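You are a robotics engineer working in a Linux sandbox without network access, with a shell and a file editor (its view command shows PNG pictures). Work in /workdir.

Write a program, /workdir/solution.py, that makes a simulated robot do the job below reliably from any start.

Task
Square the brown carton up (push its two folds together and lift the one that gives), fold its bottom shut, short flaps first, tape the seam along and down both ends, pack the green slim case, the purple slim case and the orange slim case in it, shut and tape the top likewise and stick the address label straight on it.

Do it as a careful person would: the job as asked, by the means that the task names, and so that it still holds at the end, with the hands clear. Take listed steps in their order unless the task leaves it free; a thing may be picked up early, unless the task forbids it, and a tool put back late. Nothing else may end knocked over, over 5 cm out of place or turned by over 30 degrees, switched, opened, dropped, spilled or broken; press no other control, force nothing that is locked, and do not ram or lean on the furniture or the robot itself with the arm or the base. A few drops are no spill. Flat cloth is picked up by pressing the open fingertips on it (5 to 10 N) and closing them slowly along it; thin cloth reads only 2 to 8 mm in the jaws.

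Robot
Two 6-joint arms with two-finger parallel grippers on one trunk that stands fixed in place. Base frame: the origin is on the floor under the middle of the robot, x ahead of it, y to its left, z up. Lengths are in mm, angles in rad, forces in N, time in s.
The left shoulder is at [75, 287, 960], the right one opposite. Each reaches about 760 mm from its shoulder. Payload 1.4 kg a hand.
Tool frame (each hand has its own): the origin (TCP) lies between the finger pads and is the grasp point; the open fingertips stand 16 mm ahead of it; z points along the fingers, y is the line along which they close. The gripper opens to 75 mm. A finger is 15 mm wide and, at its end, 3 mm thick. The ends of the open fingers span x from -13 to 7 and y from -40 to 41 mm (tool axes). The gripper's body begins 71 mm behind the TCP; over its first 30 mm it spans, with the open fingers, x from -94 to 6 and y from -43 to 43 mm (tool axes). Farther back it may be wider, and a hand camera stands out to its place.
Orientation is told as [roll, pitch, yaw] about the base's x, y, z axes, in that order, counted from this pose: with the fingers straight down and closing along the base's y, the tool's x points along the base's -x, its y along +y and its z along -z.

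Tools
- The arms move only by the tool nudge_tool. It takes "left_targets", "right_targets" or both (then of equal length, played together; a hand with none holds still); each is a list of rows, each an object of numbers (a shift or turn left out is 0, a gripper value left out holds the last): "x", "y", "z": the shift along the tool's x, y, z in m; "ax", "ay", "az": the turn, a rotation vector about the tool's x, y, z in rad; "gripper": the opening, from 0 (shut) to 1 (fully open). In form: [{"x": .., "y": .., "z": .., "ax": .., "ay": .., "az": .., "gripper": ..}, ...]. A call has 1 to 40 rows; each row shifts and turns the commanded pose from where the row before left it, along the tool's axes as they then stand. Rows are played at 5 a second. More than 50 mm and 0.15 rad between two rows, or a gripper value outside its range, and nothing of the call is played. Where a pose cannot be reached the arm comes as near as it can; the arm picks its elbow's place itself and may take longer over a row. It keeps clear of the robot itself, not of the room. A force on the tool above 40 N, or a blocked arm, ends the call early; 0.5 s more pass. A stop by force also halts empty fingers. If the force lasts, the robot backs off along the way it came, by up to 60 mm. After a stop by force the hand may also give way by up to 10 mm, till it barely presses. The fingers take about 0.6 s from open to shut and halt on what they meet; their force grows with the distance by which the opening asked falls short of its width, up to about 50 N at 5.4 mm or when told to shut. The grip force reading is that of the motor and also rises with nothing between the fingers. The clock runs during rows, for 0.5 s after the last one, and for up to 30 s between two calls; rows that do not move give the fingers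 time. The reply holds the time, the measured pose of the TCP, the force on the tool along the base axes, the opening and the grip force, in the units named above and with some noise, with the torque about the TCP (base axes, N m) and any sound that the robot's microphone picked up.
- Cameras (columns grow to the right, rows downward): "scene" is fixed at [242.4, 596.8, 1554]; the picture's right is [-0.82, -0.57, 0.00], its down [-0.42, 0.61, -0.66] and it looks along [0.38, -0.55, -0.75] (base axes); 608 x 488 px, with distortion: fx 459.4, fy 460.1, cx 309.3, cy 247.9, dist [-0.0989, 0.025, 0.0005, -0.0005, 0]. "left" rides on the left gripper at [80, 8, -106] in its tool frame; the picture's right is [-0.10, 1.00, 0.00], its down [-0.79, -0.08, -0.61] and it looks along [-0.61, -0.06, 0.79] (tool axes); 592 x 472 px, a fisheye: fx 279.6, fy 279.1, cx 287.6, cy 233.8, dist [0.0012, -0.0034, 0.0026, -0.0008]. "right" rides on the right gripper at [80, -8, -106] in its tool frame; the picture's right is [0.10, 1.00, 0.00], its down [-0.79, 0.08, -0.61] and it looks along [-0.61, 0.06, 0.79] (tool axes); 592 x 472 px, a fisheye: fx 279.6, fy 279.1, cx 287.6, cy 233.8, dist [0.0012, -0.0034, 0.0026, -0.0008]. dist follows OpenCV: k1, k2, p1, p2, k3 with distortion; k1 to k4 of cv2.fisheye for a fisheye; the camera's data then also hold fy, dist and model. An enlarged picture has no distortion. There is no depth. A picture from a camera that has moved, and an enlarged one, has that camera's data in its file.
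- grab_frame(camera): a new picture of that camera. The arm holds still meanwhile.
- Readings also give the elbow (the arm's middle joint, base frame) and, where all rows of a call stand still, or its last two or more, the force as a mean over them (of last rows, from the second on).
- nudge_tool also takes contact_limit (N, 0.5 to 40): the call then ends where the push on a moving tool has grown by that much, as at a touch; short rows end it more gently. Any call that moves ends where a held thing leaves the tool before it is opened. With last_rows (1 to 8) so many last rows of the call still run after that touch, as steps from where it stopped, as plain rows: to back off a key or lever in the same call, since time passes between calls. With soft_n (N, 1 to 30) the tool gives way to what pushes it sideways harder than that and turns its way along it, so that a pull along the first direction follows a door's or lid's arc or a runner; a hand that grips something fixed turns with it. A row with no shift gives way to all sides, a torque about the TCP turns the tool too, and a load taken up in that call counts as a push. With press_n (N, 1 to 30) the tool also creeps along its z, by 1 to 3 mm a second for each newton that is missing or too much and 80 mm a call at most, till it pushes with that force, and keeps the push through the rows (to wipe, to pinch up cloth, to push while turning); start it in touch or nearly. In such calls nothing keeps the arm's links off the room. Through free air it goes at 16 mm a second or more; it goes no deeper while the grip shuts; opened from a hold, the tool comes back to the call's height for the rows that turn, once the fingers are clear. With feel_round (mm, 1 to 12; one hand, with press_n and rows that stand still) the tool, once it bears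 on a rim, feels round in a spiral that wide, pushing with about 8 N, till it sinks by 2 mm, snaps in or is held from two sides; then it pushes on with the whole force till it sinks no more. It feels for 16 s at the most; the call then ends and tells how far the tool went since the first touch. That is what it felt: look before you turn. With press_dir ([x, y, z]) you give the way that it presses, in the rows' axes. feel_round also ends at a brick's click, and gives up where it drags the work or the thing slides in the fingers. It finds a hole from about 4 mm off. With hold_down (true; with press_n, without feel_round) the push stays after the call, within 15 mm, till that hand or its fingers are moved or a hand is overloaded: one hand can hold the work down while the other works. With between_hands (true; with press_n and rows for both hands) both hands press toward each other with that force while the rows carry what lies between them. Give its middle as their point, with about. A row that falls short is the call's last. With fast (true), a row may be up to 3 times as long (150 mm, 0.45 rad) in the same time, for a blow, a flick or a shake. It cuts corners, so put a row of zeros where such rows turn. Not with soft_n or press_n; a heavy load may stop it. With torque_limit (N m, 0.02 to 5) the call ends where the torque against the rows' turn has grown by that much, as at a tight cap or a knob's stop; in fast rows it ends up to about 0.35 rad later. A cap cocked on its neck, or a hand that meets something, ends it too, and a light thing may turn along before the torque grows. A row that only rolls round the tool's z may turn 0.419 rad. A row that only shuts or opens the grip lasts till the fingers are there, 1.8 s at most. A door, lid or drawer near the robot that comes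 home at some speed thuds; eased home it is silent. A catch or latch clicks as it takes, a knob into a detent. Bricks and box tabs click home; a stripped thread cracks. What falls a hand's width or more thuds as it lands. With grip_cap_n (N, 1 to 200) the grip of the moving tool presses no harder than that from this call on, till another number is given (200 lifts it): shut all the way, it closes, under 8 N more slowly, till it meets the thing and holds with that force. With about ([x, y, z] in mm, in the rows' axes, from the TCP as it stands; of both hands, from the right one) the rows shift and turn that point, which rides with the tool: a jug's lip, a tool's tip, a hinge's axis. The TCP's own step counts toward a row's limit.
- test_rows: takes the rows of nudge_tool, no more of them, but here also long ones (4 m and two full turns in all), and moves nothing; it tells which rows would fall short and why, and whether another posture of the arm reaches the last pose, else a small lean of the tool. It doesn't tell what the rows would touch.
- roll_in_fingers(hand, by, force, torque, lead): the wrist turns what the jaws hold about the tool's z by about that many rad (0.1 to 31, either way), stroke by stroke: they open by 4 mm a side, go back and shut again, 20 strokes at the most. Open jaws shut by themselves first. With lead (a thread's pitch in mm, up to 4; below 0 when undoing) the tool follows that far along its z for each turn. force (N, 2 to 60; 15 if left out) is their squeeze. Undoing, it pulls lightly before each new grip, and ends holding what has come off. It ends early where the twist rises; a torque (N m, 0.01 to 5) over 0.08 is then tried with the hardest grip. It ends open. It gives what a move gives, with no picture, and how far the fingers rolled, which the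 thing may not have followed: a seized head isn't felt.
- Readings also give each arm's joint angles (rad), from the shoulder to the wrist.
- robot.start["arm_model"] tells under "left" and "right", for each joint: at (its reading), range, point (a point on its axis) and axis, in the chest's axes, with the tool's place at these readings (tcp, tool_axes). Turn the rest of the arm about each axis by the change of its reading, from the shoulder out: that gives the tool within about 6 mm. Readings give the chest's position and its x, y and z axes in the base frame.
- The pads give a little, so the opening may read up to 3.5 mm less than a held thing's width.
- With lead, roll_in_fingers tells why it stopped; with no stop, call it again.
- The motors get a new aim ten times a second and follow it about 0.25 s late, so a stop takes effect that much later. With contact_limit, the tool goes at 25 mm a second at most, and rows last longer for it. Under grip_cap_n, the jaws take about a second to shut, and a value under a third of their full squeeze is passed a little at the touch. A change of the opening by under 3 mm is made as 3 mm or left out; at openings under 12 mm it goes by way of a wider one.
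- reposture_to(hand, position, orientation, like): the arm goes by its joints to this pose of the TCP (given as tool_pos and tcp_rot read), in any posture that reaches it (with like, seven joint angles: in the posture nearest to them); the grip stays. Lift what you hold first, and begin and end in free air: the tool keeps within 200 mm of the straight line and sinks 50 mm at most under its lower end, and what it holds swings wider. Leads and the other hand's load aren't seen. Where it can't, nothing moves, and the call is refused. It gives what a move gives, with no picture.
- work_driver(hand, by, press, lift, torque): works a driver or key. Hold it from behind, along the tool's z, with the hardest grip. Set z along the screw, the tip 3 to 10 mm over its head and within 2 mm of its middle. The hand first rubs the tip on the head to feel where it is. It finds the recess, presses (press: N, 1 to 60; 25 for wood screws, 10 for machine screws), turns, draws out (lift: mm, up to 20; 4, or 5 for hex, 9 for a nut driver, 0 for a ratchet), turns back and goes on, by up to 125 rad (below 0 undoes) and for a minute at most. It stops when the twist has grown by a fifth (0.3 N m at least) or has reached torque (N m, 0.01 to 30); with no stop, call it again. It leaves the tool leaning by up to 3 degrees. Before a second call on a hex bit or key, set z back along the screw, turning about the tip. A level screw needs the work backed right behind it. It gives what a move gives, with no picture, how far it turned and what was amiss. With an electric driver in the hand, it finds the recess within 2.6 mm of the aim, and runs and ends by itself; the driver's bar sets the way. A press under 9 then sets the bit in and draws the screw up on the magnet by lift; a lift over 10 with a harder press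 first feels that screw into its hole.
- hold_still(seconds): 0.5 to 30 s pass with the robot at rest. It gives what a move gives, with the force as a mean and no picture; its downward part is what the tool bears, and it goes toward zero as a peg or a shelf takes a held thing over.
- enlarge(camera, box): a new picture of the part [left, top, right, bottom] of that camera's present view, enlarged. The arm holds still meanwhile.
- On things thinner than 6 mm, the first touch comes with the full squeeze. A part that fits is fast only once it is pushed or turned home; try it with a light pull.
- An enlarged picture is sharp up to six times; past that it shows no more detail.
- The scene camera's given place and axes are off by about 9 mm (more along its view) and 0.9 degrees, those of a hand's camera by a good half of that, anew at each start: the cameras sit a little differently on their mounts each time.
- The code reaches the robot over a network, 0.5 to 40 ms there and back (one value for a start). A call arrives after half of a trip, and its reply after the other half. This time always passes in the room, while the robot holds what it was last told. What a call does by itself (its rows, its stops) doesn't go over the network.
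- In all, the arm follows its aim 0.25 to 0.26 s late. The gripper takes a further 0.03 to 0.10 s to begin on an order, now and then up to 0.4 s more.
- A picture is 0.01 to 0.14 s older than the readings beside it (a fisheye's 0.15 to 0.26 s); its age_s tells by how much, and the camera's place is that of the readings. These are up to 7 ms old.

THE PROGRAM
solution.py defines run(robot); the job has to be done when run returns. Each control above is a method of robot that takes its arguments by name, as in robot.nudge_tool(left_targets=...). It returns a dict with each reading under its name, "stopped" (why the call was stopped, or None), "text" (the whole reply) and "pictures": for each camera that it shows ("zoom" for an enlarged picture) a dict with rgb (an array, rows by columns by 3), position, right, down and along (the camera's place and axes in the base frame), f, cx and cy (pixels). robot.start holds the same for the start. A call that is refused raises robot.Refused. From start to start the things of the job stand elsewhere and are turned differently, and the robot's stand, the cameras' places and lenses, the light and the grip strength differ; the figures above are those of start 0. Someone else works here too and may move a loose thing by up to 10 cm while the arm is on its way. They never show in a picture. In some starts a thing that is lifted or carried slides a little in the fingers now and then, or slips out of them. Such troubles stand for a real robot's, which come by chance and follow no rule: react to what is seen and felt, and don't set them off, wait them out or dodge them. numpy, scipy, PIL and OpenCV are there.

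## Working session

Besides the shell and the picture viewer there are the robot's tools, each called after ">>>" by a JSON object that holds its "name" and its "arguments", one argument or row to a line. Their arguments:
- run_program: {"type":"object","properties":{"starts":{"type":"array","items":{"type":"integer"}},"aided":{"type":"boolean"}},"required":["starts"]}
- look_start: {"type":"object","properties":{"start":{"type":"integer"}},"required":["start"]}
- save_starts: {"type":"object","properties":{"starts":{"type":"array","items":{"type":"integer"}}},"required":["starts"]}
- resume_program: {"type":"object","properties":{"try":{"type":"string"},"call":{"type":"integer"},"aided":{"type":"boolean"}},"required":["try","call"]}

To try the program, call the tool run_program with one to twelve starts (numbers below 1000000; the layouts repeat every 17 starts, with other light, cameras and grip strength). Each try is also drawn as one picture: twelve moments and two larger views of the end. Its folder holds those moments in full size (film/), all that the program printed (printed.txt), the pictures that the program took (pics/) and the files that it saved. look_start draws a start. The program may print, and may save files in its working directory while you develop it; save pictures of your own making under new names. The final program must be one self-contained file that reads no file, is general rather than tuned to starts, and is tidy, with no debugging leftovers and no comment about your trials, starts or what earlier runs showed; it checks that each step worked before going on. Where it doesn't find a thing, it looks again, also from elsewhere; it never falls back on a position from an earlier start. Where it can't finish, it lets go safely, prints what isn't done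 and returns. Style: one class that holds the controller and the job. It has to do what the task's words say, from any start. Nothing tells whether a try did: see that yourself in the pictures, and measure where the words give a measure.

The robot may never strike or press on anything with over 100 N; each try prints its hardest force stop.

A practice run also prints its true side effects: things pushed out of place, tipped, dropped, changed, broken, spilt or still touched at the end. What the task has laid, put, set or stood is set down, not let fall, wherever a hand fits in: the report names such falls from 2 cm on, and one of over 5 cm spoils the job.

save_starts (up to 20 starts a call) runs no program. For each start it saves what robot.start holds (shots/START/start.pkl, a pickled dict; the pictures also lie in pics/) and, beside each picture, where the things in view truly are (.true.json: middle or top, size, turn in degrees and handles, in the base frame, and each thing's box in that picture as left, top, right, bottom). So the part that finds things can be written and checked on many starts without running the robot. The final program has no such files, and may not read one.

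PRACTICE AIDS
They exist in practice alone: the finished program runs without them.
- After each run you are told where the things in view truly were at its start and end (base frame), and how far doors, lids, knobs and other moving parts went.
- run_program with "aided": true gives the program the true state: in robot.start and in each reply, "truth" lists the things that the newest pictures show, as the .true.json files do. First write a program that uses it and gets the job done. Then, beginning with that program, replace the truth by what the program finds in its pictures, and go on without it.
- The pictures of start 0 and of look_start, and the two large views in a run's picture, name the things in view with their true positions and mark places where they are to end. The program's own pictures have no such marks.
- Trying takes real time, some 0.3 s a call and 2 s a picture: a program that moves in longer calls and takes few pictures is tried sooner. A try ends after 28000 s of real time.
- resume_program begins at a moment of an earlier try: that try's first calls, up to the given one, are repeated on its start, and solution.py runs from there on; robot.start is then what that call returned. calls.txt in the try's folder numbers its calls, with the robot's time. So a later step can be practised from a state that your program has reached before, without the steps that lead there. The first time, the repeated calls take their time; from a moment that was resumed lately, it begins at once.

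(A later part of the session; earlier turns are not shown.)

```bash
cd /workdir; cat src/4_motion.py
```

```text
class CartonJob:
    """The controller of both arms and the job that it does."""

    def __init__(self, robot):
        self.robot = robot
        self.reading = dict(robot.start)
        self.sounds = []
        self.errors = dict(zip(CAMERAS, np.zeros(SPREAD.shape)))
        self.greys, self.places, self.twists = {}, {}, {}
        self.table, self.work, self.packing, self.room, self.gun_home = TABLE, None, None, None, None
        self.roller_at, self.aside, self.lane, self.packed, self.labelled = ROLLER, 0., 0., {}, False
        self.held, self.screens = dict.fromkeys(HANDS), []
        self.sent, self.lead, self.aim, self.wanted = {}, {}, {}, {}
        self.stand_still()

    @staticmethod
    def require(condition, trouble):
        if not condition:
            raise RuntimeError(trouble)

    # ---- Moving the arms ----

    def call(self, control, **arguments):
        try:
            reply = getattr(self.robot, control)(**arguments)
        except self.robot.Refused as refusal:
            raise RuntimeError(f'{control} was refused: {refusal}') from None
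        self.reading.update({name: value for name, value in reply.items() if name != 'pictures'})
        self.sounds += [line for line in reply['text'].split('\n') if line.startswith('heard')]
        return reply

    def motors(self, hand):
        return np.delete(self.reading[hand + '_joint angles'], 2)

    def joints(self, hand):
        """The joints' true angles."""
        q = self.motors(hand)
        return q + self.errors[hand][:6] + flex(hand, q, self.sent[hand] - q)

    def point(self, hand, at=None):
        p, R = forward(hand, self.joints(hand))
        return p + R @ (self.aim[hand].at if at is None else at)

    def opening(self, hand):
        return self.reading[hand + '_grip_width']

    def stand_still(self):
        """Takes the arms' present places as their aims, as the robot does after a stop."""
        for hand in HANDS:
            self.sent[hand], self.lead[hand] = self.motors(hand), np.zeros(6)
            self.aim_here(hand)

    def aim_here(self, hand, force=ZERO):
        self.wanted[hand] = self.joints(hand)
        p, R = forward(hand, self.wanted[hand])
        self.aim[hand] = Aim(p + R @ TIP, R, TIP, force)

    def lag_for(self, hand, q, aim):
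        """The servo lag that bears the hand's load and makes the aim's force."""
        weight, centre = WEIGHTS.get(self.held[hand], (0., ZERO))
        torque = jacobian(hand, q, aim.at)[:3].T @ aim.force + weight * jacobian(hand, q, centre)[2]
        return torque / STIFFNESS

    def joint_range(self, hand):
        return LOW + self.errors[hand][:6] + .04, HIGH + self.errors[hand][:6] - .04

    def slack(self, hand, aim):
        """How far (rad) an aim keeps inside the joints' ranges, or its camera (per 200 mm) from the robot's stand."""
        q = inverse(hand, aim.p - aim.R @ aim.at, aim.R)
        low, high = self.joint_range(hand)
        x, y, z = aim.p + aim.R @ (vec(85, 0, -126) - aim.at)
        stand = min(max(x - 190, z - 880), max(np.hypot(x - 60, abs(y) - 300) - 105, z - 1030))
        return min((q - low).min(), (high - q).min(), stand / 200)

    def clearance(self, hand, aim, *names, **places):
        """How far the arm at this aim keeps from these things, where they lie or at the places given."""
        parts = robot_parts(hand, inverse(hand, aim.p - aim.R @ aim.at, aim.R), aim.grip or 0)
        points = np.vstack([(part + part[:, None]).reshape(-1, 3) / 2 for part in parts])
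        places.update({name: self.places[name] for name in names})
        local = {name: (points - place[:3]) @ turn(UP, place[3]) for name, place in places.items()}
        return min(np.maximum(low - local[name], local[name] - high).max(1).min() for name in places for low, high in BOXES[name])

    def roomiest(self, hand, aims, enough=.15):
        """The first aim with enough slack, or else the one with the most."""
        return max(aims, key=lambda aim: min(self.slack(hand, aim), enough))

    def solve(self, hand, aim, near):
        """True joint angles for an aim. Where the joints run out, the tool's axes give way before its point does."""
        q = inverse(hand, aim.p - aim.R @ aim.at, aim.R)
        low, high = self.joint_range(hand)
        if (q > low).all() and (q < high).all():
            return q
        q, weights = np.clip(near, low, high), vec(1, 1, 1, .03, .03, .03)
        for _ in range(30):
            p, R = forward(hand, q)
            miss = np.r_[(aim.p - p - R @ aim.at) / 1000, rotvec(aim.R @ R.T)] * weights
            system = np.vstack([jacobian(hand, q, aim.at) * weights[:, None], .01 * np.eye(6)])
            bounds = np.maximum(low - q, -.2), np.minimum(high - q, .2)
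            step = lsq_linear(system, np.r_[miss, np.zeros(6)], bounds, 'bvls').x
            q = q + step
            if abs(step).max() < 5e-4:
                break
        return q

    def command_for(self, hand, q, aim):
        """Motor angles that bring the joints to q against friction, load and the aim's force."""
        self.lead[hand] = np.clip(self.lead[hand] + 12 * (q - self.wanted[hand]), np.minimum(FRICTION_DOWN, self.lead[hand]),
                                  np.maximum(FRICTION_UP, self.lead[hand]))
        self.wanted[hand] = q
        lag = self.lead[hand] + self.lag_for(hand, q, aim)
        return np.clip(q - self.errors[hand][:6] - flex(hand, q, lag) + lag, LOW + .003, HIGH - .003)

    def leg(self, ends, step, swing, by_joints):
        """The motor angles of each hand on its way to its next aim."""
        starts, count = {}, 1
        for hand, end in ends.items():
            old, q = self.aim[hand], self.wanted[hand]
            start = Aim(old.p + old.R @ (end.at - old.at), old.R, end.at, old.force)
            spin = rotvec(start.R.T @ end.R)
            travel = self.solve(hand, end, np.clip(inverse(hand, end.p - end.R @ end.at, end.R), LOW, HIGH)) - q if by_joints else 0
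            starts[hand] = start, spin, q, travel
            count = max(count, length(end.p - start.p) / step, length(end.force - start.force) / 4,
                        np.degrees(max(length(spin), np.abs(travel).max())) / swing)
        count = int(np.ceil(count - 1e-6))
        for share in np.arange(1, count + 1) / count:
            row = {}
            for hand, (start, spin, q, travel) in starts.items():
                end = self.aim[hand] = ends[hand]
                aim = Aim(start.p + share * (end.p - start.p), start.R @ matrix(share * spin), end.at,
                          start.force + share * (end.force - start.force))
                q = q + share * travel if by_joints else self.solve(hand, aim, self.wanted[hand])
                row[hand] = self.command_for(hand, q, aim), end.grip
            yield row

    def rows_to(self, targets):
        """Rows for nudge_tool that lead to these motor angles, each within the tool's limits."""
        count = 1
        while True:
            rows = {hand: [] for hand in targets}
            for hand, (q, grip) in targets.items():
                poses = [forward(hand, angles) for angles in np.linspace(self.sent[hand], q, count + 1)]
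                for (p0, R0), (p1, R1) in zip(poses, poses[1:]):
                    rows[hand].append(np.r_[R0.T @ (p1 - p0) / 1000, rotvec(R0.T @ R1)].round(9))
            if all(length(row[:3]) < .049 and length(row[3:]) < .148 for hand in rows for row in rows[hand]):
                break
            count += 1
        for hand, (q, grip) in targets.items():
            self.sent[hand] = q
            opening = {} if grip is None else {'gripper': float(np.clip(grip / 75, 0, 1))}
            rows[hand] = [dict(zip(('x', 'y', 'z', 'ax', 'ay', 'az'), row.tolist()), **opening) for row in rows[hand]]
        return rows

    def move(self, left=None, right=None, step=25, swing=6, rest=1, by_joints=False, again=True, **options):
        """Takes each hand through its aim or list of aims, `step` mm and `swing` degrees a row at most."""
        ways = {hand: [way] if isinstance(way, Aim) else list(way) for hand, way in zip(HANDS, (left, right)) if way}
        rows = {hand: [] for hand in ways}
        for i in range(max(map(len, ways.values()))):
            for targets in self.leg({hand: way[min(i, len(way) - 1)] for hand, way in ways.items()}, step, swing, by_joints):
                for hand, more in self.rows_to(targets).items():
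                    rows[hand] += more
        rows = {hand: rows[hand] + [{'x': 0.}] * rest for hand in rows}
        for first in range(0, len(next(iter(rows.values()))), 40):
            reply = self.call('nudge_tool', **{hand + '_targets': rows[hand][first:first + 40] for hand in rows}, **options)
            if reply['stopped']:
                self.stand_still()
                raise RuntimeError(f"the arms were stopped: {reply['stopped']}")
            if 'out of reach' in reply['text']:
                self.regain_command(*ways)
                miss = max(length(self.point(hand, way[-1].at) - way[-1].p) for hand, way in ways.items())
                self.require(miss < (70 if again else 25), 'an arm could not reach its place')
                if again:
                    self.move(**{hand: way[-1] for hand, way in ways.items()}, step=step, rest=rest, again=False, **options)
                return

    def regain_command(self, *hands):
        """Orders the arms to where they stand, so that their command is known again after rows that fell short."""
        for hand in hands:
            self.sent[hand], self.lead[hand] = self.motors(hand), np.zeros(6)
            self.call('reposture_to', hand=hand, position=list(self.reading[hand + '_tool_pos']),
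                      orientation=list(self.reading[hand + '_tcp_rot']), like=list(self.reading[hand + '_joint angles']))
            self.aim_here(hand)

    def go(self, hand, *aims, **options):
        self.move(**{hand: aims}, **options)

    def together(self, *stages, **options):
        """Moves through stages that each hold an aim for both hands."""
        self.move(**{hand: [stage[hand] for stage in stages] for hand in stages[0]}, **options)

    def grip(self, hands, opening, cap=200):
        self.move(**{hand: shifted(self.aim[hand], grip=opening) for hand in hands}, rest=5, grip_cap_n=cap)

    def settle(self, *hands, within=1.2):
        """Corrects what friction has left of the way to the aims, and learns each joint's lag either way as it does."""
        ways, opposite = {hand: np.sign(self.lead[hand]) * (abs(self.lead[hand]) > .004) for hand in hands}, {}
        for turns in range(7):
            off = [hand for hand in hands if length(self.point(hand) - self.aim[hand].p) > within + 2 * (turns > 3)]
            if not off:
                return
            for hand in off:
                miss = self.wanted[hand] - self.joints(hand)
                lag, way = self.lead[hand] + miss, np.where(abs(miss) < .002, ways[hand], np.sign(miss))
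                guess = np.clip(lag + .85 * np.sign(miss) * (FRICTION_UP - FRICTION_DOWN), .7 * FRICTION_DOWN, .7 * FRICTION_UP)
                known = opposite.setdefault(hand, np.full(6, np.nan))
                lead = np.where(way == ways[hand], lag, np.where(np.isnan(known), guess, known))
                opposite[hand], ways[hand] = np.where(way * ways[hand] < 0, lag, known), way
                self.lead[hand] = np.clip(np.where(abs(miss) < .002, self.lead[hand], lead), 2.2 * FRICTION_DOWN, 2.2 * FRICTION_UP)
            self.move(**{hand: shifted(self.aim[hand]) for hand in off})

    def has_arrived(self, hand, within=7):
        """Whether nothing has held the hand off its aim or above it."""
        miss = self.point(hand) - self.aim[hand].p
        return length(np.maximum(miss, (-np.inf, -np.inf, 0))) < within

    def straddle(self, hand, above, down, thing):
        """Lowers the open fingers round a thing; where one of them lands on it, tries a little to either side."""
        for aside in (0, 6, -6):
            for aim in above, down:
                self.go(hand, shifted(aim, aside * aim.R[:, 1], grip=aim.grip), step=12 if aim is down else 25)
                self.settle(hand, within=2.3)
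            if self.has_arrived(hand):
                return
        raise RuntimeError(f'the hand did not get down round the {thing}')

    def push(self, hand):
        """The force at the aim's point that the arm exerts beyond friction and load."""
        q, aim = self.motors(hand), self.aim[hand]
        lag = self.sent[hand] - q - self.lead[hand] - self.lag_for(hand, q, aim._replace(force=ZERO))
        J = jacobian(hand, q, aim.at)[:3]
        return np.linalg.solve(J @ (J.T / STIFFNESS[:, None]), J @ lag)

    def touch(self, aims, way, force, search=24):
        """Moves each hand on from its aim along `way` till it is held back, and presses there with `force`."""
        going = dict(aims)
        for depth in range(4, search + 1, 5):
            self.move(**{hand: shifted(aim, way * depth) for hand, aim in going.items()}, step=8)
            going = {hand: aim for hand, aim in going.items() if (self.aim[hand].p - self.point(hand)) @ way < 3.5}
            if not going:
                break
        self.require(not going, 'a hand did not meet what it reached for')
        self.move(**{hand: shifted(aim, way * ((self.point(hand) - aim.p) @ way), force=aim.force + way * force)
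                     for hand, aim in aims.items()})

    def posture(self, hand, degrees, grip=0):
        return Aim(*forward(hand, np.radians(degrees)), ZERO, grip=grip)

    def park(self, *hands, grip=0):
        self.move(**{hand: self.posture(hand, SURVEY[hand][0], grip) for hand in hands}, by_joints=True)
        self.regain_command(*hands)

    # ---- Calibration ----

    def look(self, camera):
        """A new picture with the camera's true place and axes."""
        shot = dict(self.call('grab_frame', camera=camera)['pictures'][camera], camera=camera, table=self.greys.get(camera))
        shot['arms'] = {hand: (self.joints(hand), self.opening(hand)) for hand in HANDS}
        poses = {hand: forward(hand, self.joints(hand)) for hand in HANDS}
        shot['screens'] = [part @ R.T + p for hand, (p, R) in poses.items() for part in HELD.get(self.held[hand], ())]
        place, axes = shot['position'], np.column_stack([shot['right'], shot['down'], shot['along']])
        if camera in HANDS:
            p, R = self.reading[camera + '_tool_pos'], self.reading[camera + '_tcp_rot']
            R = Rotation.from_euler('xyz', R).as_matrix() @ FINGERS_DOWN
            place, axes = R.T @ (place - p), R.T @ axes
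            shot['angles'] = self.joints(camera) - self.errors[camera][:6]
        shot['mount'] = place, Rotation.from_matrix(axes).as_matrix()
        return self.placed(shot, self.errors[camera])

    @staticmethod
    def placed(shot, error):
        p, R = forward(shot['camera'], shot['angles'] + error[:6]) if 'angles' in shot else (ZERO, np.eye(3))
        place, axes = shot['mount']
        return dict(shot, place=p + R @ (place + error[6:9]), axes=R @ matrix(error[9:12]) @ axes, stretch=error[12])

    def survey(self):
        """Pictures of the room from many postures of both arms."""
        self.park(*HANDS)
        shots = [self.look('scene')]
        for hand in HANDS:
            for degrees in SURVEY[hand][1:]:
                self.go(hand, self.posture(hand, degrees), by_joints=True, step=45, swing=8, rest=2)
                shots.append(self.look(hand))
            self.park(hand)
        return shots

    def calibrate(self):
        """Fits the joint offsets and camera mounts so that all sightings of each landmark meet."""
        shots = self.survey()
        picture, landmark, ray = sightings(shots)
        camera = np.array([CAMERAS.index(shot['camera']) for shot in shots])
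        angle = np.arccos(ray[:, 2]) + 1e-9
        free = np.flatnonzero(SPREAD)

        def errors(x):
            return np.bincount(free, x * SPREAD.flat[free], SPREAD.size).reshape(SPREAD.shape)

        def misses(x, weights):
            error = errors(x)
            views = [self.placed(shot, error[c]) for shot, c in zip(shots, camera)]
            wide = angle * (1 + error[camera[picture], 12])
            local = np.column_stack([ray[:, :2] * (np.sin(wide) / np.sin(angle))[:, None], np.cos(wide)])
            directions = (np.array([view['axes'] for view in views])[picture] @ local[:, :, None])[:, :, 0]
            return ray_misses(np.array([view['place'] for view in views])[picture], directions, landmark, weights ** 2)

        def residuals(x, weights, scale):
            return np.r_[(misses(x, weights) * weights[:, None]).ravel() / (5 * scale), x]

        x, weights = np.zeros(len(free)), np.ones(len(ray))
        for scale in np.geomspace(.04, .002, 12):
            for _ in range(3):
                miss = np.linalg.norm(misses(x, weights), axis=1)
                weights = 1 / (1 + (miss / (2 * scale)) ** 2)
            now = residuals(x, weights, scale)
            J = np.array([residuals(x + 1e-3 * nudge, weights, scale) - now for nudge in np.eye(len(x))]).T * 1e3
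            x = x - np.linalg.solve(J.T @ J, J.T @ now)
        self.require(np.median(miss) < .005, 'the cameras could not be calibrated')
        self.errors = dict(zip(CAMERAS, errors(x)))
        for hand in HANDS:
            self.aim_here(hand)
        self.greys = {camera: table_colour(self.look(camera)) for camera in CAMERAS}
```

```bash
cd /workdir; cat src/6_open.py src/7_close.py
```

```text
    # ---- Squaring the carton and standing it up ----

    def take_stock(self):
        """Finds all things, and chooses where between them the carton is worked on."""
        shots = self.looks()
        for name in THINGS:
            self.find(name, shots=shots)
        self.table = self.places['flat carton'][2]
        self.gun_home = self.places['tape gun']
        outlines = {name: np.vstack(THINGS[name][1](*self.places[name])) for name in THINGS}
        right = np.vstack([outlines[name] for name in CASES]
                          + [lying(block((-57, 86), (-60, 60), (0,)), *self.places['address label'])])
        x = np.clip(min(points[:, 0].min() for points in outlines.values()) + 100, 385, 440)
        y = np.clip((right[:, 1] + 157 - .7 * abs(right[:, 0] - x + 32)).max(), 65, 110)
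        self.work = vec(x, y, 23 + .09 * (x - 385))
        self.room = right[right[:, 0] < 570, 1].max(initial=-130), outlines['tape gun'][:, 1].min() - 10
        self.require(self.room[0] < 40, 'the table has no free room to work on the carton')
        self.packing = vec(max(x - 25, 385), np.clip(self.room[0] + 112, 15, 50), 0)

    @staticmethod
    def tilted(hand, across, tilt, pitch):
        """Fingers down and closing along `across`, the wrist leaned to the hand's own side and back."""
        ahead = cross(across, UP)
        return turn(across, -pitch) @ leaned(-ahead, across * SIDE[hand] * tilt)

    def drag_flat(self):
        """Slides the flat carton by two fingertips to where there is room at both of its folds."""
        right, left = self.room
        goal = vec(max(self.work[0], 440), min(right + 275, (right + left) / 2 + 10), self.table, 0)

        def tips(place, height=0., force=ZERO):
            middle, ahead, across = axes_of(place)
            middle[2] = self.table + 10 + height
            return {hand: self.roomiest(hand, [Aim(middle + across * offset - ahead * 35, self.tilted(hand, across, 20, pitch),
                                                   force=force, grip=0) for pitch in range(18, -20, -3)])
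                    for hand, offset in (('left', 160), ('right', -60))}

        for within in (14, 18, 22, 26):
            place = self.find('flat carton')
            if length(place[:2] - goal[:2]) < within and abs(place[3]) < .3 * within:
                return
            place = self.come_to(lambda: self.find('flat carton'), lambda found: tips(found, 70))
            self.together(tips(place, 8))
            self.touch(tips(place), -UP, 6)
            starts = {hand: self.point(hand) - aim.p for hand, aim in tips(place).items()}
            path = [tips(place + share * (goal - place), force=-6 * UP) for share in (.33, .67, 1)]
            pull = {hand: path[-1][hand].p - aim.p for hand, aim in tips(place).items()}
            self.together(*({hand: shifted(aim, starts[hand], force=aim.force + 2.5 * pull[hand] / (length(pull[hand]) + 10))
                             for hand, aim in stage.items()} for stage in path), step=10)
            self.lift_off(*HANDS)
            self.places['flat carton'] = goal
            self.park(*HANDS)
        raise RuntimeError('the flat carton could not be slid into place')

    def lift_off(self, *hands, by=60 * UP):
        """Eases these hands' push where they are and lifts them."""
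        eased = {hand: Aim(self.point(hand), self.aim[hand].R, self.aim[hand].at) for hand in hands}
        self.move(**{hand: [aim, shifted(aim, 12 * UP), shifted(aim, by)] for hand, aim in eased.items()}, step=15)

    def square(self):
        """Pushes the two folds together, lifts the right one as it gives, and bends the creases past square."""
        gap = 19
        jig = vec(-1, gap / 2 + 2.2, 16)
        rest = (gap + 4.4) * sin(23)

        def at_folds(place, wide, height=0., squeeze=0., down=0.):
            middle, _, across = axes_of(place)
            middle[2] = self.table + height
            return {'left': Aim(middle + across * (196 + wide) + UP, self.tilted('left', across, 22, 0), TIP,
                                -across * squeeze - UP * down, 0),
                    'right': Aim(middle - across * (196 + wide) + UP * rest, self.tilted('right', across, 23, 0), jig,
                                 across * squeeze - UP * down, gap)}

        def grasped(place):
            """The place between the fingertips, which is nearer than the carton's where things crowd the hands."""
            places = [place - np.r_[back * axes_of(place)[1], 0] for back in (0, 12, 24, 36)]
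            return max(places, key=lambda at: min(14, *(self.clearance(hand, aim, 'address label', 'tape gun')
                                                        for hand, aim in at_folds(at, 12).items())))

        place = grasped(self.come_to(lambda: self.find('flat carton'), lambda found: at_folds(grasped(found), 12, 70)))
        across = axes_of(place)[2]
        self.together(at_folds(place, 12, 10))
        self.settle(*HANDS, within=2.5)
        self.touch(at_folds(place, 12), -UP, 3)
        floor = {hand: self.point(hand)[2] - aim.p[2] for hand, aim in at_folds(place, 0).items()}
        self.together({hand: shifted(aim, UP * floor[hand]) for hand, aim in at_folds(place, -2, 0, 4, 3).items()}, step=5)
        self.table += np.mean(list(floor.values()))
        left, right = self.point('left'), self.point('right')
        self.require(abs((left - right) @ across - 392) < 12, 'the fingertips missed the folds')
        for squeeze in (9, 16):
            self.move(**{hand: shifted(self.aim[hand], p=p, force=-SIDE[hand] * squeeze * across - 4 * UP)
                         for hand, p in zip(HANDS, (left, right))})
            self.require((self.point('left') - self.point('right')) @ across > 355, 'a fingertip slipped off its fold')
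        crease = (left + right) / 2 - 25 * across
        crease[2] = right[2] - 6
        slide = np.clip(self.room[0] + 155, 75, 110) + 85 - crease[1]

        def opened(angle, rocked, squeeze, left_tilt, right_tilt, slid):
            """The folds of the carton opened by `angle` and rocked to the right about its lower crease."""
            origin = crease + across * slide * slid
            a = origin + 217 * (across * cos(rocked) + UP * sin(rocked))
            c = origin + 168 * (UP * sin(angle - rocked) - across * cos(angle - rocked))
            c[2] = max(c[2], right[2])
            force = unit(c - a) * squeeze
            pitches = range(0, 50, 5) if angle > 20 else (0,)
            return {'left': self.roomiest('left', [Aim(a, self.tilted('left', across, left_tilt, pitch), TIP,
                                                       force - UP * (1 if rocked else 3)) for pitch in pitches]),
                    'right': self.roomiest('right', [Aim(c, self.tilted('right', across, right_tilt, pitch), jig,
                                                         -force - UP * (rocked > 0)) for pitch in pitches])}

        self.together(opened(8, 0, 16, 22, 23, 0), opened(15, 0, 15, 22, 28, 0), opened(25, 0, 12, 22, 35, 0), step=7)
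        self.require(self.point('right')[2] > right[2] + 25 and min(length(self.push(hand)) for hand in HANDS) > 5,
                     'the fold did not rise')
        self.together(*(opened(*stage) for stage in ((40, 8, 8, 30, 42, .1), (60, 24, 6, 45, 50, .3), (90, 38, 4.5, 55, 55, .6),
                                                     (110, 45, 4, 60, 58, .8), (128, 50, 4, 62, 60, 1))), step=10)
        self.call('hold_still', seconds=22)
        self.together(*(opened(*stage, 1) for stage in ((125, 64, 3, 58, 55), (121, 78, 3, 54, 50), (113, 92, 2, 49, 43),
                                                        (103, 101, 1, 45, 38))), step=7)
        left, right = (self.aim[hand]._replace(force=ZERO) for hand in HANDS)
        self.move([shifted(left, 25 * (across + UP)), shifted(left, 130 * across + 30 * UP, R=self.tilted('left', across, 45, 25))],
                  [shifted(right, 5 * UP - 15 * across), shifted(right, 90 * UP - 50 * across)], step=12)
        self.park(*HANDS)
        self.places['tube'] = vec(*(crease + across * (slide - 85) + (self.places['flat carton'] - place)[:3])[:2],
                                  self.table, place[3], 0, 0, 0, 0)
        self.require(abs(self.find_tube()[5]) < 14, 'the carton did not stay square')

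    def find_tube(self):
        self.places['tube'] = self.follow(tube_shape, [self.places['tube']], TUBE_STEPS)
        return self.places['tube']

    def lies_open(self, lower):
        """Whether the carton lies on a short wall, with its far flaps at this angle."""
        x, y, _, angle = self.places.get('carton', self.places['tube'])[:4]
        guesses = [vec(x + ahead, y, self.table, angle, lower, 0, 0, 0) for ahead in (0, 80)]
        place = self.match(tube_shape, guesses, TUBE_STEPS, self.looks())
        if place is not None:
            self.places['tube'] = place
        return place is not None

    def stand_up(self):
        """Takes the lying carton by the long flaps that face the robot and raises them in two strokes."""
        lower = self.places['tube'][4]
        middle = 52.3 if lower else 136.5

        def start(place):
            foot, ahead, across = axes_of(place)
            return vec(*(foot - 127 * ahead + 168 * sin(place[5]) * across)[:2], place[3])

        def ends(x, y, angle, raised, pitch, up=0., back=0., wide=0., grip=None):
            """Both hands at the long flaps' ends, the carton being raised from lying (0) to standing (90)."""
            end, ahead, across = axes_of((x, y, self.table + up + (middle + 126) * sin(raised) + 168 * cos(raised), angle))
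            end -= back * (ahead * cos(raised) - UP * sin(raised))
            return {hand: Aim(end + SIDE[hand] * across * (86 + wide - 76 * sin(bent) * (1 - raised / 90)),
                              turn(UP, 6 * (hand == 'right')) @ leaned(-ahead, (pitch - 90) * ahead), ZERO, grip=grip)
                    for hand, bent in zip(HANDS, self.places['tube'][6:])}

        first = start(self.come_to(self.find_tube, lambda found: ends(*start(found), 0, 62, 75, 32, 15, 44)))
        last = vec(self.work[0] + 45, max(self.work[1], 60), 6)
        half = vec(first[0] + 27, first[1], first[2] / 2)
        self.together(ends(*first, 0, 31, back=31))
        self.settle(*HANDS, within=2.5)
        self.together(ends(*first, 0, 31), step=12)
        self.grip_flaps(*HANDS)
        self.together(*(ends(*(first + share * (half - first)), 37 * share, 31 + 35 * share, up)
                        for share, up in ((.33, 5), (.67, 8), (1, 0))), step=15)
        for hand in HANDS:
            self.grip([hand], 16)
            self.go(hand, ends(*half, 37, 8)[hand])
            self.grip_flaps(hand)
        self.together(*(ends(*(half + share * (last - half)), 37 + 53 * share, 8 + 51 * share, up)
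                        for share, up in ((.33, 10), (.67, 12), (1, 12), (1, -2))), step=15)
        self.grip(HANDS, 40)
        self.together(ends(*last, 90, 48, back=50))
        self.park(*HANDS)
        self.places['carton'] = vec(last[0] - 55, last[1] - 6, self.table + middle, last[2], lower, 0, 0, 0, 0)

    def set_up(self):
        if 'tube' not in self.places:
            self.drag_flat()
            self.square()
        if 'carton' not in self.places or self.lies_open(0):
            self.stand_up()
        self.find_carton()

    def grip_flaps(self, *hands):
        self.grip(hands, 0, 20)
        self.require(all(self.opening(hand) > 1 for hand in hands), 'a hand missed its flap')

    def bring(self, to, within=14):
        """Moves the standing carton to this place and heading."""
        for _ in range(4):
            place = self.find_carton()
            if length(place[:2] - to[:2]) < within and abs(place[3] - to[2]) < .3 * within:
                return
            (self.carry if max(place[7:]) < 25 else self.shove)(to)
            self.park(*HANDS)
            self.places['carton'][[0, 1, 3]] = to
        raise RuntimeError('the carton could not be set in its place')

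    def carry(self, to):
        """Carries the carton by its upright long flaps, and bends them out a little so that the short ones pass."""

        def ends(place, up=0., grip=None):
            middle, u, v = axes_of(place)
            tops = {hand: middle - 15 * u + SIDE[hand] * v * (86 - 74 * sin(bent)) + UP * (50.5 + 74 * cos(bent) + up)
                    for hand, bent in zip(HANDS, place[7:])}
            return {hand: Aim(top, leaned(-u, -35 * u + 3 * SIDE[hand] * v), ZERO, grip=grip) for hand, top in tops.items()}

        place = self.come_to(self.find_carton, lambda found: ends(found, 65, 44))
        goal = np.r_[to[:2], place[2], to[2], place[4:]]
        self.together(ends(place, 35), ends(place), step=12)
        self.grip_flaps(*HANDS)
        self.together(ends(place, 10), *(ends(place + share * (goal - place), 10) for share in (.33, .67, 1)), step=12)
        self.settle(*HANDS, within=5)
        self.together(ends(goal, -1), step=6)
        self.grip(HANDS, 40)
        upright, v = np.r_[goal[:7], 0, 0], axes_of(goal)[2]
        self.together({hand: shifted(aim, 35 * SIDE[hand] * v, force=2.5 * SIDE[hand] * v) for hand, aim in ends(upright).items()},
                      step=10, rest=3)
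        self.together(ends(upright), ends(upright, 60), step=15)

    def pinched(self, place, along, height, wide=0., force=0.):
        """Both closed fingertips on the long walls of the carton at this place and heading."""
        spot, u, v = axes_of((*place[:2], self.table + height, place[2]))
        return {hand: Aim(spot + along * u + (90 + wide) * SIDE[hand] * v,
                          self.tilted(hand, v, 43, pitch) @ turn(UP, -SIDE[hand] * 10), TIP, -force * SIDE[hand] * v, 0)
                for hand, pitch in zip(HANDS, (5, 35))}

    def shove(self, to):
        """Slides the carton between two fingertips; its folded flaps keep it square."""
        height = self.places['carton'][2] - self.table + 20
        first = self.come_to(lambda: self.find_carton()[[0, 1, 3]], lambda found: self.pinched(found, 0, height + 90, 55))
        self.together(self.pinched(first, 0, height, 30), self.pinched(first, 0, height, 10))
        self.settle(*HANDS, within=2.5)
        self.together(*(self.pinched(first + share * (to - first), 0, height, 0, 3.5) for share in (0, .33, .67, 1)), step=6, swing=2)
        self.together(self.pinched(to, 0, height), self.pinched(to, 0, height + 8, 35), self.pinched(to, 0, height + 100, 60), step=15)

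    # ---- Folding the flaps shut ----

    def box(self):
        return axes_of(self.places['carton'])

    def find_carton(self, *flaps, cameras=CAMERAS):
        """Follows the standing carton, whose upper flaps are as before, or else at one of these sets of angles."""
        guesses = [np.r_[self.places['carton'][:5], angles] for angles in flaps or [self.places['carton'][5:]]]
        self.places['carton'] = self.follow(standing_shape, guesses, STANDING_STEPS, cameras)
        return self.places['carton']

    @staticmethod
    def skid(way, rise, swing=0., roll=0.):
        """Tool axes with which the fingers' sloping edge climbs from their tips toward `way` by `rise`."""
        edge = unit(way * cos(rise) + UP * sin(rise) + cross(UP, way) * np.tan(np.radians(swing)))
        side = unit(cross(UP, edge))
        return turn(edge, roll) @ np.column_stack([edge, side, cross(edge, side)]) @ np.array([SKID, Y, cross(SKID, Y)])

    def on_flap(self, flap, angle, lift=None, twist=None):
        """The fingers' sloping edge presses on the edge of a flap folded by `angle`, or hovers over it by `lift`."""
        middle, u, v = self.box()
        inward, away, high = {'far': (-u, 108, 47), 'near': (u, 108, 47), 'left': (-v, 86, 50.5), 'right': (v, 86, 50.5)}[flap]
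        angles, *columns = np.transpose(FOLDS[flap])
        offset, rise, swing, roll, reach, force = (np.interp(angle, angles, column) for column in columns)
        side, face = cross(UP, inward), UP * sin(angle) - inward * cos(angle)
        hinge = middle - inward * away + UP * high + side * offset
        R = self.skid(-v if flap == 'right' else inward, rise, swing + (self.twists[flap] if twist is None else twist), roll)
        tip = 86 * (UP * cos(angle) + inward * sin(angle)) + 2 * face - reach * R @ SKID
        tip -= side * (tip @ side) / 2
        if flap != 'right':
            tip += face * max(0, 2 - tip @ face)
        return Aim(hinge + tip + UP * (lift or 0), R, HEEL, -UP * force * (lift is None), 0)

    def fold(self, hand, flap, end, start=0):
        """Comes down on a flap's edge and folds it to this angle."""
        self.twists[flap] = max((0, -4, 4, -8, 8, -12, -16), key=lambda twist: min(
            .15, *(self.slack(hand, self.on_flap(flap, angle, twist=twist)) for angle, *_ in FOLDS[flap])))
        self.go(hand, self.on_flap(flap, start, 40), by_joints=True)
        self.go(hand, self.on_flap(flap, start, 8))
        self.settle(hand, within=3)
        self.go(hand, self.on_flap(flap, start, 0), self.on_flap(flap, start), step=8)
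        self.fold_on(hand, flap, start, end)

    def fold_on(self, hand, flap, start, end):
        """Follows the flap's arc stage by stage, and presses harder wherever the flap stays behind."""
        extra = 0.
        for angle in np.linspace(start, end, (end - start) // 12 + 2):
            aim = self.on_flap(flap, angle)
            for _ in range(4):
                self.go(hand, shifted(aim, force=aim.force - extra * UP), step=8)
                behind = self.point(hand)[2] - aim.p[2]
                extra = np.clip(extra + .25 * (behind - 5), 0, 8)
                if behind < 10:
                    break
            self.require(behind < 16, f'the {flap} flap did not fold')

    def fold_short_flaps(self):
        """Folds both short flaps, and the right long one over them to keep them down."""
        left, right = self.find_carton()[7:]
        self.fold('left', 'far', 110)
        self.call('hold_still', seconds=10)
        middle, u, v = self.box()
        self.go('left', *(self.on_flap('far', angle, 8) for angle in (95, 80, 60)),
                Aim(middle + 175 * UP + 40 * (v - u), leaned(v, 25 * v - 20 * u)))
        self.find_carton((62, 0, left, right))
        self.fold('left', 'near', 105)
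        self.find_carton((105, 125, left, right), cameras=('scene', 'right'))
        self.fold('right', 'right', 44)
        middle, u, v = self.box()
        self.go('left', shifted(self.on_flap('near', 105, 0), 125 * UP + 42 * v), step=12)
        self.park('left')
        self.fold_on('right', 'right', 44, 88)
        self.go('right', self.on_flap('right', 60, 15), self.on_flap('right', 30, 30))
        self.find_carton((86, 88, left, 45))

    def fold_last_flap(self):
        """Folds the left long flap, which takes the right one along; the right hand stays on the seam."""
        bent = int(min(self.places['carton'][7], 88))
        self.fold('right', 'left', 90, bent if bent > 15 else 0)
        self.find_carton((90, 90, 90, 85), cameras=('scene', 'left'))

    def hold_seam(self):
        """Draws the right hand back till it only just spans the seam, while the left one pins the flap that it leaves."""
        middle, u, v = self.box()
        pin = Aim(middle - 60 * u + 28 * v + 52.5 * UP, leaned(u + v, 35 * v - 30 * u))
        self.go('left', shifted(pin, 60 * UP + 70 * v - 20 * u), by_joints=True)
        self.touch({'left': shifted(pin, 12 * UP)}, -UP, 10)
        seat = shifted(self.aim['right'], p=self.point('right'), force=-3 * UP)
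        goal = middle + 12 * u + 20 * v + UP * (seat.p[2] - middle[2])
        self.go('right', seat, shifted(seat, p=goal, force=2.5 * unit(goal - seat.p) - 3 * UP), step=8)
        self.go('right', shifted(seat, p=np.r_[self.point('right')[:2], goal[2]], force=-11 * UP))
        self.lift_off('left', by=50 * UP + 90 * v - 30 * u)
        self.park('left')
        self.find_carton((90, 90, 90, 85), cameras=('scene', 'left'))
```

```bash
cd /workdir; cat src/8_tape.py
```

```text
    # ---- Taping ----

    @staticmethod
    def on_handle(place, along, height=0., grip=None, head_first=True):
        """The left hand on the lying gun's handle, with its camera or its back toward the gun's head."""
        origin, ahead, _ = axes_of(place)
        return Aim(origin + along * ahead + UP * (25 + height), leaned(ahead if head_first else -ahead), ZERO, grip=grip)

    def take_gun(self, along, head_first):
        """Grips the lying gun's handle and tells where the gun lay."""

        def find():
            return np.r_[self.find('tape gun', ('scene', 'left'))[:2], self.table, self.places['tape gun'][3]]

        place = self.come_to(find, lambda found: {'left': self.on_handle(found, along, 110, 60, head_first)})
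        self.straddle('left', *(self.on_handle(place, along, height, 60, head_first) for height in (35, 0)), 'tape gun')
        self.grip(['left'], 0)
        self.require(17 < self.opening('left') < 27, 'the hand missed the handle of the tape gun')
        return place

    def slide_gun(self, goal):
        """Slides the gun on the table to another place and heading."""
        for _ in range(3):
            place = self.find('tape gun')
            if length(place[:2] - goal[:2]) < 25 and abs(place[3] - goal[3]) < 10:
                return
            goal = np.r_[goal[:2], self.table, goal[3]]
            along = max((20, 0, -20, -40), key=lambda along: min(
                .1, *(self.slack('left', self.on_handle(end, along, 35, head_first=False)) for end in (place, goal))))
            place = self.take_gun(along, False)
            self.go('left', *(self.on_handle(place + share * (goal - place), along, 2, head_first=False) for share in (.33, .67, 1)),
                    step=12, swing=4)
            self.settle('left', within=4)
            self.let_gun_go(goal)
        raise RuntimeError('the tape gun could not be slid into place')

    def let_gun_go(self, place):
        self.places['tape gun'], self.held['left'] = place, None
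        self.aim_here('left')
        self.grip(['left'], 60)
        self.go('left', shifted(self.aim['left'], 110 * UP))
        self.park('left')

    def gun_rest(self):
        """Where the gun lies between uses, turned so that the left hand can take it head first."""
        return vec(self.work[0] + 10, 335, self.table, 100)

    def turn_gun(self):
        self.slide_gun(self.gun_rest())

    def fetch_gun(self):
        place = self.take_gun(46, True)
        self.held['left'], self.roller_at, self.aside = 'tape gun', ROLLER, self.lane
        self.go('left', self.on_handle(place, 46, 130), step=15)

    def lay_gun_down(self):
        place = self.gun_rest()
        self.go('left', self.on_handle(place, 46, 170), by_joints=True)
        self.go('left', self.on_handle(place, 46, 25), step=15)
        self.held['left'] = None
        self.go('left', self.on_handle(place, 46, 0), step=6)
        self.let_gun_go(place)

    def check_gun(self):
        """Sees by its hub how the gun sits in the fingers, and so where its roller is."""
        shot = dict(self.look('left'), screens=[], arms={})
        p, R = forward('left', self.joints('left'))
        slid, quality = fit([shot], 'red', lambda *slid: [(HUB + slid) @ R.T + p], ZERO, (4, 2, 4), 70)
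        self.require(quality > .8 and (abs(slid) < (25, 10, 15)).all(), 'the tape gun slipped in the fingers')
        aim, self.roller_at = self.aim['left'], ROLLER + slid * (1, 0, .7)
        self.aim['left'] = shifted(aim, aim.R @ (self.roller_at - aim.at), at=self.roller_at)

    def roller(self, along, high, lean=0., aside=0.):
        """The gun's roller at this place over the seam, its handle leaning ahead by `lean`, which draws it to the left."""
        middle, u, v = self.box()
        x = -UP * cos(lean) - u * sin(lean)
        return Aim(middle + along * u + (self.aside + aside - 3 - lean / 16) * v + UP * (52.5 + high),
                   np.column_stack([x, cross(-v, x), -v]), self.roller_at)

    def gun_aside(self):
        """The way to a pause beside the carton. It ends upward, or the gun's sag would read as a blocked arm."""
        return [self.roller(-100, high, aside=110) for high in (55, 75)]

    def roll(self, aim, normal, force):
        """Rolls on to the aim, pressing on the face with this outward normal, and tells whether tape unrolled."""
        here, drag, heard = self.point('left'), self.push('left'), len(self.sounds)
        self.require(abs((here - aim.p) @ normal) < 32, 'the roller lost the carton')
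        v = self.box()[2]
        way = cross(v, normal)
        drag = way * np.clip(.9 * drag @ way, -4, 4) + v * np.clip(.9 * drag @ v, -3, 1.5)
        self.aim['left'] = shifted(self.aim['left'], normal * ((here - self.aim['left'].p) @ normal))
        self.move(shifted(aim, normal * ((here - aim.p) @ normal), force=drag - force * normal),
                  self.braced(.8 * force * normal), step=8, swing=3.5)
        return self.unrolled(heard)

    def unrolled(self, since):
        return any('rip' in sound for sound in self.sounds[since:])

    def lay(self, normal, force, *stations):
        """Rolls through the stations; where the tape stays silent, goes back and tries a little to either side."""
        last = 0
        for self.aside in self.aside + vec(0, -9, 9):
            since = self.roller(*stations[last]).p
            for i in range(last, len(stations)):
                if self.roll(self.roller(*stations[i]), normal, force):
                    last, since = i, self.point('left')
                elif length(cross(self.point('left') - since, normal)) > 24:
                    break
            else:
                return
            for station in stations[i], stations[max(last - 1, 0)]:
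                self.roll(self.roller(*station), normal, 2)
            last = max(last - 1, 0)
        raise RuntimeError('the tape did not take')

    def braced(self, against=ZERO):
        return shifted(self.aim['right'], force=self.aim['right'].force * UP + against * (1, 1, 0))

    def on_carton(self, hand):
        """The hand's point along the seam, across it and over the top."""
        middle, u, v = self.box()
        return (self.point(hand) - middle - 52.5 * UP) @ np.column_stack([u, v, UP])

    def tape_near_end(self):
        """Rolls up the near end and onto the top. That is one move, since at rest there the sag reads as a blocked arm."""
        u = self.box()[1]
        self.go('left', *self.gun_aside(), by_joints=True)
        self.check_gun()
        for self.aside, entry in zip(self.aside + vec(0, -9, 9), (70, 0, 0)):
            stations = ((-155, -20, 0), (-148, -62, 0), (-146, -62, 0), (-133, -62, 1),
                        *((-121, high, 7) for high in (-62, -62, *range(-62, -11, 5), -11)), (-121, -11, 1), (-125, 40, 0), (-90, 40, 0))
            way = [self.roller(-155, 40, aside=entry),
                   *(shifted(self.roller(along, high), force=push * u) for along, high, push in stations),
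                   self.roller(-90, 20), shifted(self.roller(-90, 14), force=-2 * UP)]
            heard = len(self.sounds)
            self.move(way, [self.braced(-.8 * aim.force) for aim in way], step=30)
            if self.unrolled(heard):
                return
        raise RuntimeError('the tape did not take')

    def tape_seam(self):
        """Rolls along the seam; the right hand makes way once the tape holds the flaps."""
        _, u, v = self.box()
        self.check_gun()
        self.roll(self.roller(-90, 12), UP, 4)
        self.lay(UP, 8, (-90, 12), (-74, 12), (-58, 12), (-56, 12))
        self.lift_off('right', by=40 * UP - 130 * v + 15 * u)
        self.lay(UP, 9, *((along, 12) for along in range(-50, 31, 20)), (50, 12, 10), (65, 12, 26), (78, 12, 42), (88, 12, 52))
        self.lane = .7 * self.aside
        self.hook()

    def hook(self):
        """Sets both fingers of the right hand over the near edge, as a stop for the carton."""

        def over_edge(height, grip):
            middle, u, _ = self.box()
            return self.roomiest('right', [Aim(middle - 113.5 * u + (52.5 + height) * UP, leaned(-u, -pitch * u),
                                               HEEL + 24 * SKID, grip=grip) for pitch in range(0, 30, 5)], .1)

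        self.go('right', shifted(over_edge(60, 0), -70 * self.box()[2]), over_edge(60, 0), rest=2)
        self.places['carton'] = (self.places['carton'] + self.find_carton(SHUT, cameras=('right',))) / 2
        self.go('right', over_edge(40, 64), over_edge(15, 64), step=12)
        self.touch({'right': over_edge(10, 64)}, -UP, 6, 34)

    def tape_far_end(self):
        """Rolls over the far edge and down that end, where leaning the gun back cuts the tape."""
        u = self.box()[1]
        self.check_gun()
        for along in range(96, 140, 5):
            if self.on_carton('left')[2] > 0:
                self.roll(self.roller(along, 12, 52), UP, 9)
        self.aside -= 8
        self.go('left', self.roller(142, -36, 52), step=6)
        self.settle('left', within=3)
        self.touch({'left': self.roller(132, -36, 52)}, -u, 3, 34)
        for self.aside in self.aside + vec(0, -10, 10):
            if any(self.roll(self.roller(125, high, 52), u, 8) for high in range(-36, -3, 4) if self.on_carton('left')[2] < -15):
                break
            self.roll(self.roller(125, -36, 52), u, 2)
        self.lay(u, 8, *((125, high, 52) for high in (-30, -40, -50, -62)))
        for lean in (45, 38, 30):
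            self.roll(self.roller(125, -62, lean), u, 5)

    def leave_far_end(self):
        v = self.box()[2]
        self.move([self.roller(160, -55, 40), self.roller(175, 30, 5)], self.braced())
        self.lift_off('right', by=80 * UP - 60 * v)
        self.park('right')
        self.go('left', self.roller(0, 70), *self.gun_aside())

    def see_tape(self, top, shots=()):
        """Looks down on the carton, and tells how plainly tape shows on each bit of the two ends and of the seam."""
        _, u, v = self.box()
        for aside in (90, 110):
            self.go('right', Aim(top - aside * v - 20 * u + (aside - 20) * UP, leaned(v - .6 * u)), by_joints=True, rest=2)
            shots = [*shots, *self.looks(('right', 'scene'))]
            self.park('right')
            faces = tape_shown(shots, top, u, v)
            if len(faces[1]) > 6:
                return faces
        raise RuntimeError('the top of the carton does not show')

    def check_tape(self):
        """Looks at the seam and at both ends, and tells whether all of them are taped."""
        self.find_carton(SHUT)
        middle, u, v = self.box()
        top, shots = middle + 52.5 * UP, []
        for hand in HANDS:
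            out = SIDE[hand] * (u + .5 * v)
            aim = Aim(top + SIDE[hand] * (130 * u + 100 * v) + 20 * UP, leaned(out, 10 * SIDE[hand] * v))
            self.go(hand, shifted(aim, 60 * UP), by_joints=True)
            self.go(hand, aim, rest=2)
            shots.append(self.look(hand))
            self.retreat(hand)
            self.park(hand)
        return all(len(face) > 1 and face.min() > .15 for face in self.see_tape(top, shots))

    def seal(self):
        """Folds the upper flaps shut and tapes them, from whatever state they are in."""
        self.turn_gun()
        left, right = self.find_carton(OPEN, (60, 60, 0, 0), (88, 88, 47, 47), SHUT)[7:]
        if min(left, right) > 75 and self.check_tape():
            return
        if max(left, right) < 25:
            self.bring(self.work)
            self.fold_short_flaps()
        self.bring(self.work)
        self.fold_last_flap()
        self.hold_seam()
        self.fetch_gun()
        self.tape_near_end()
        self.tape_seam()
        self.tape_far_end()
        self.leave_far_end()
        self.lay_gun_down()
        self.require(self.check_tape(), 'the tape has a gap')
```

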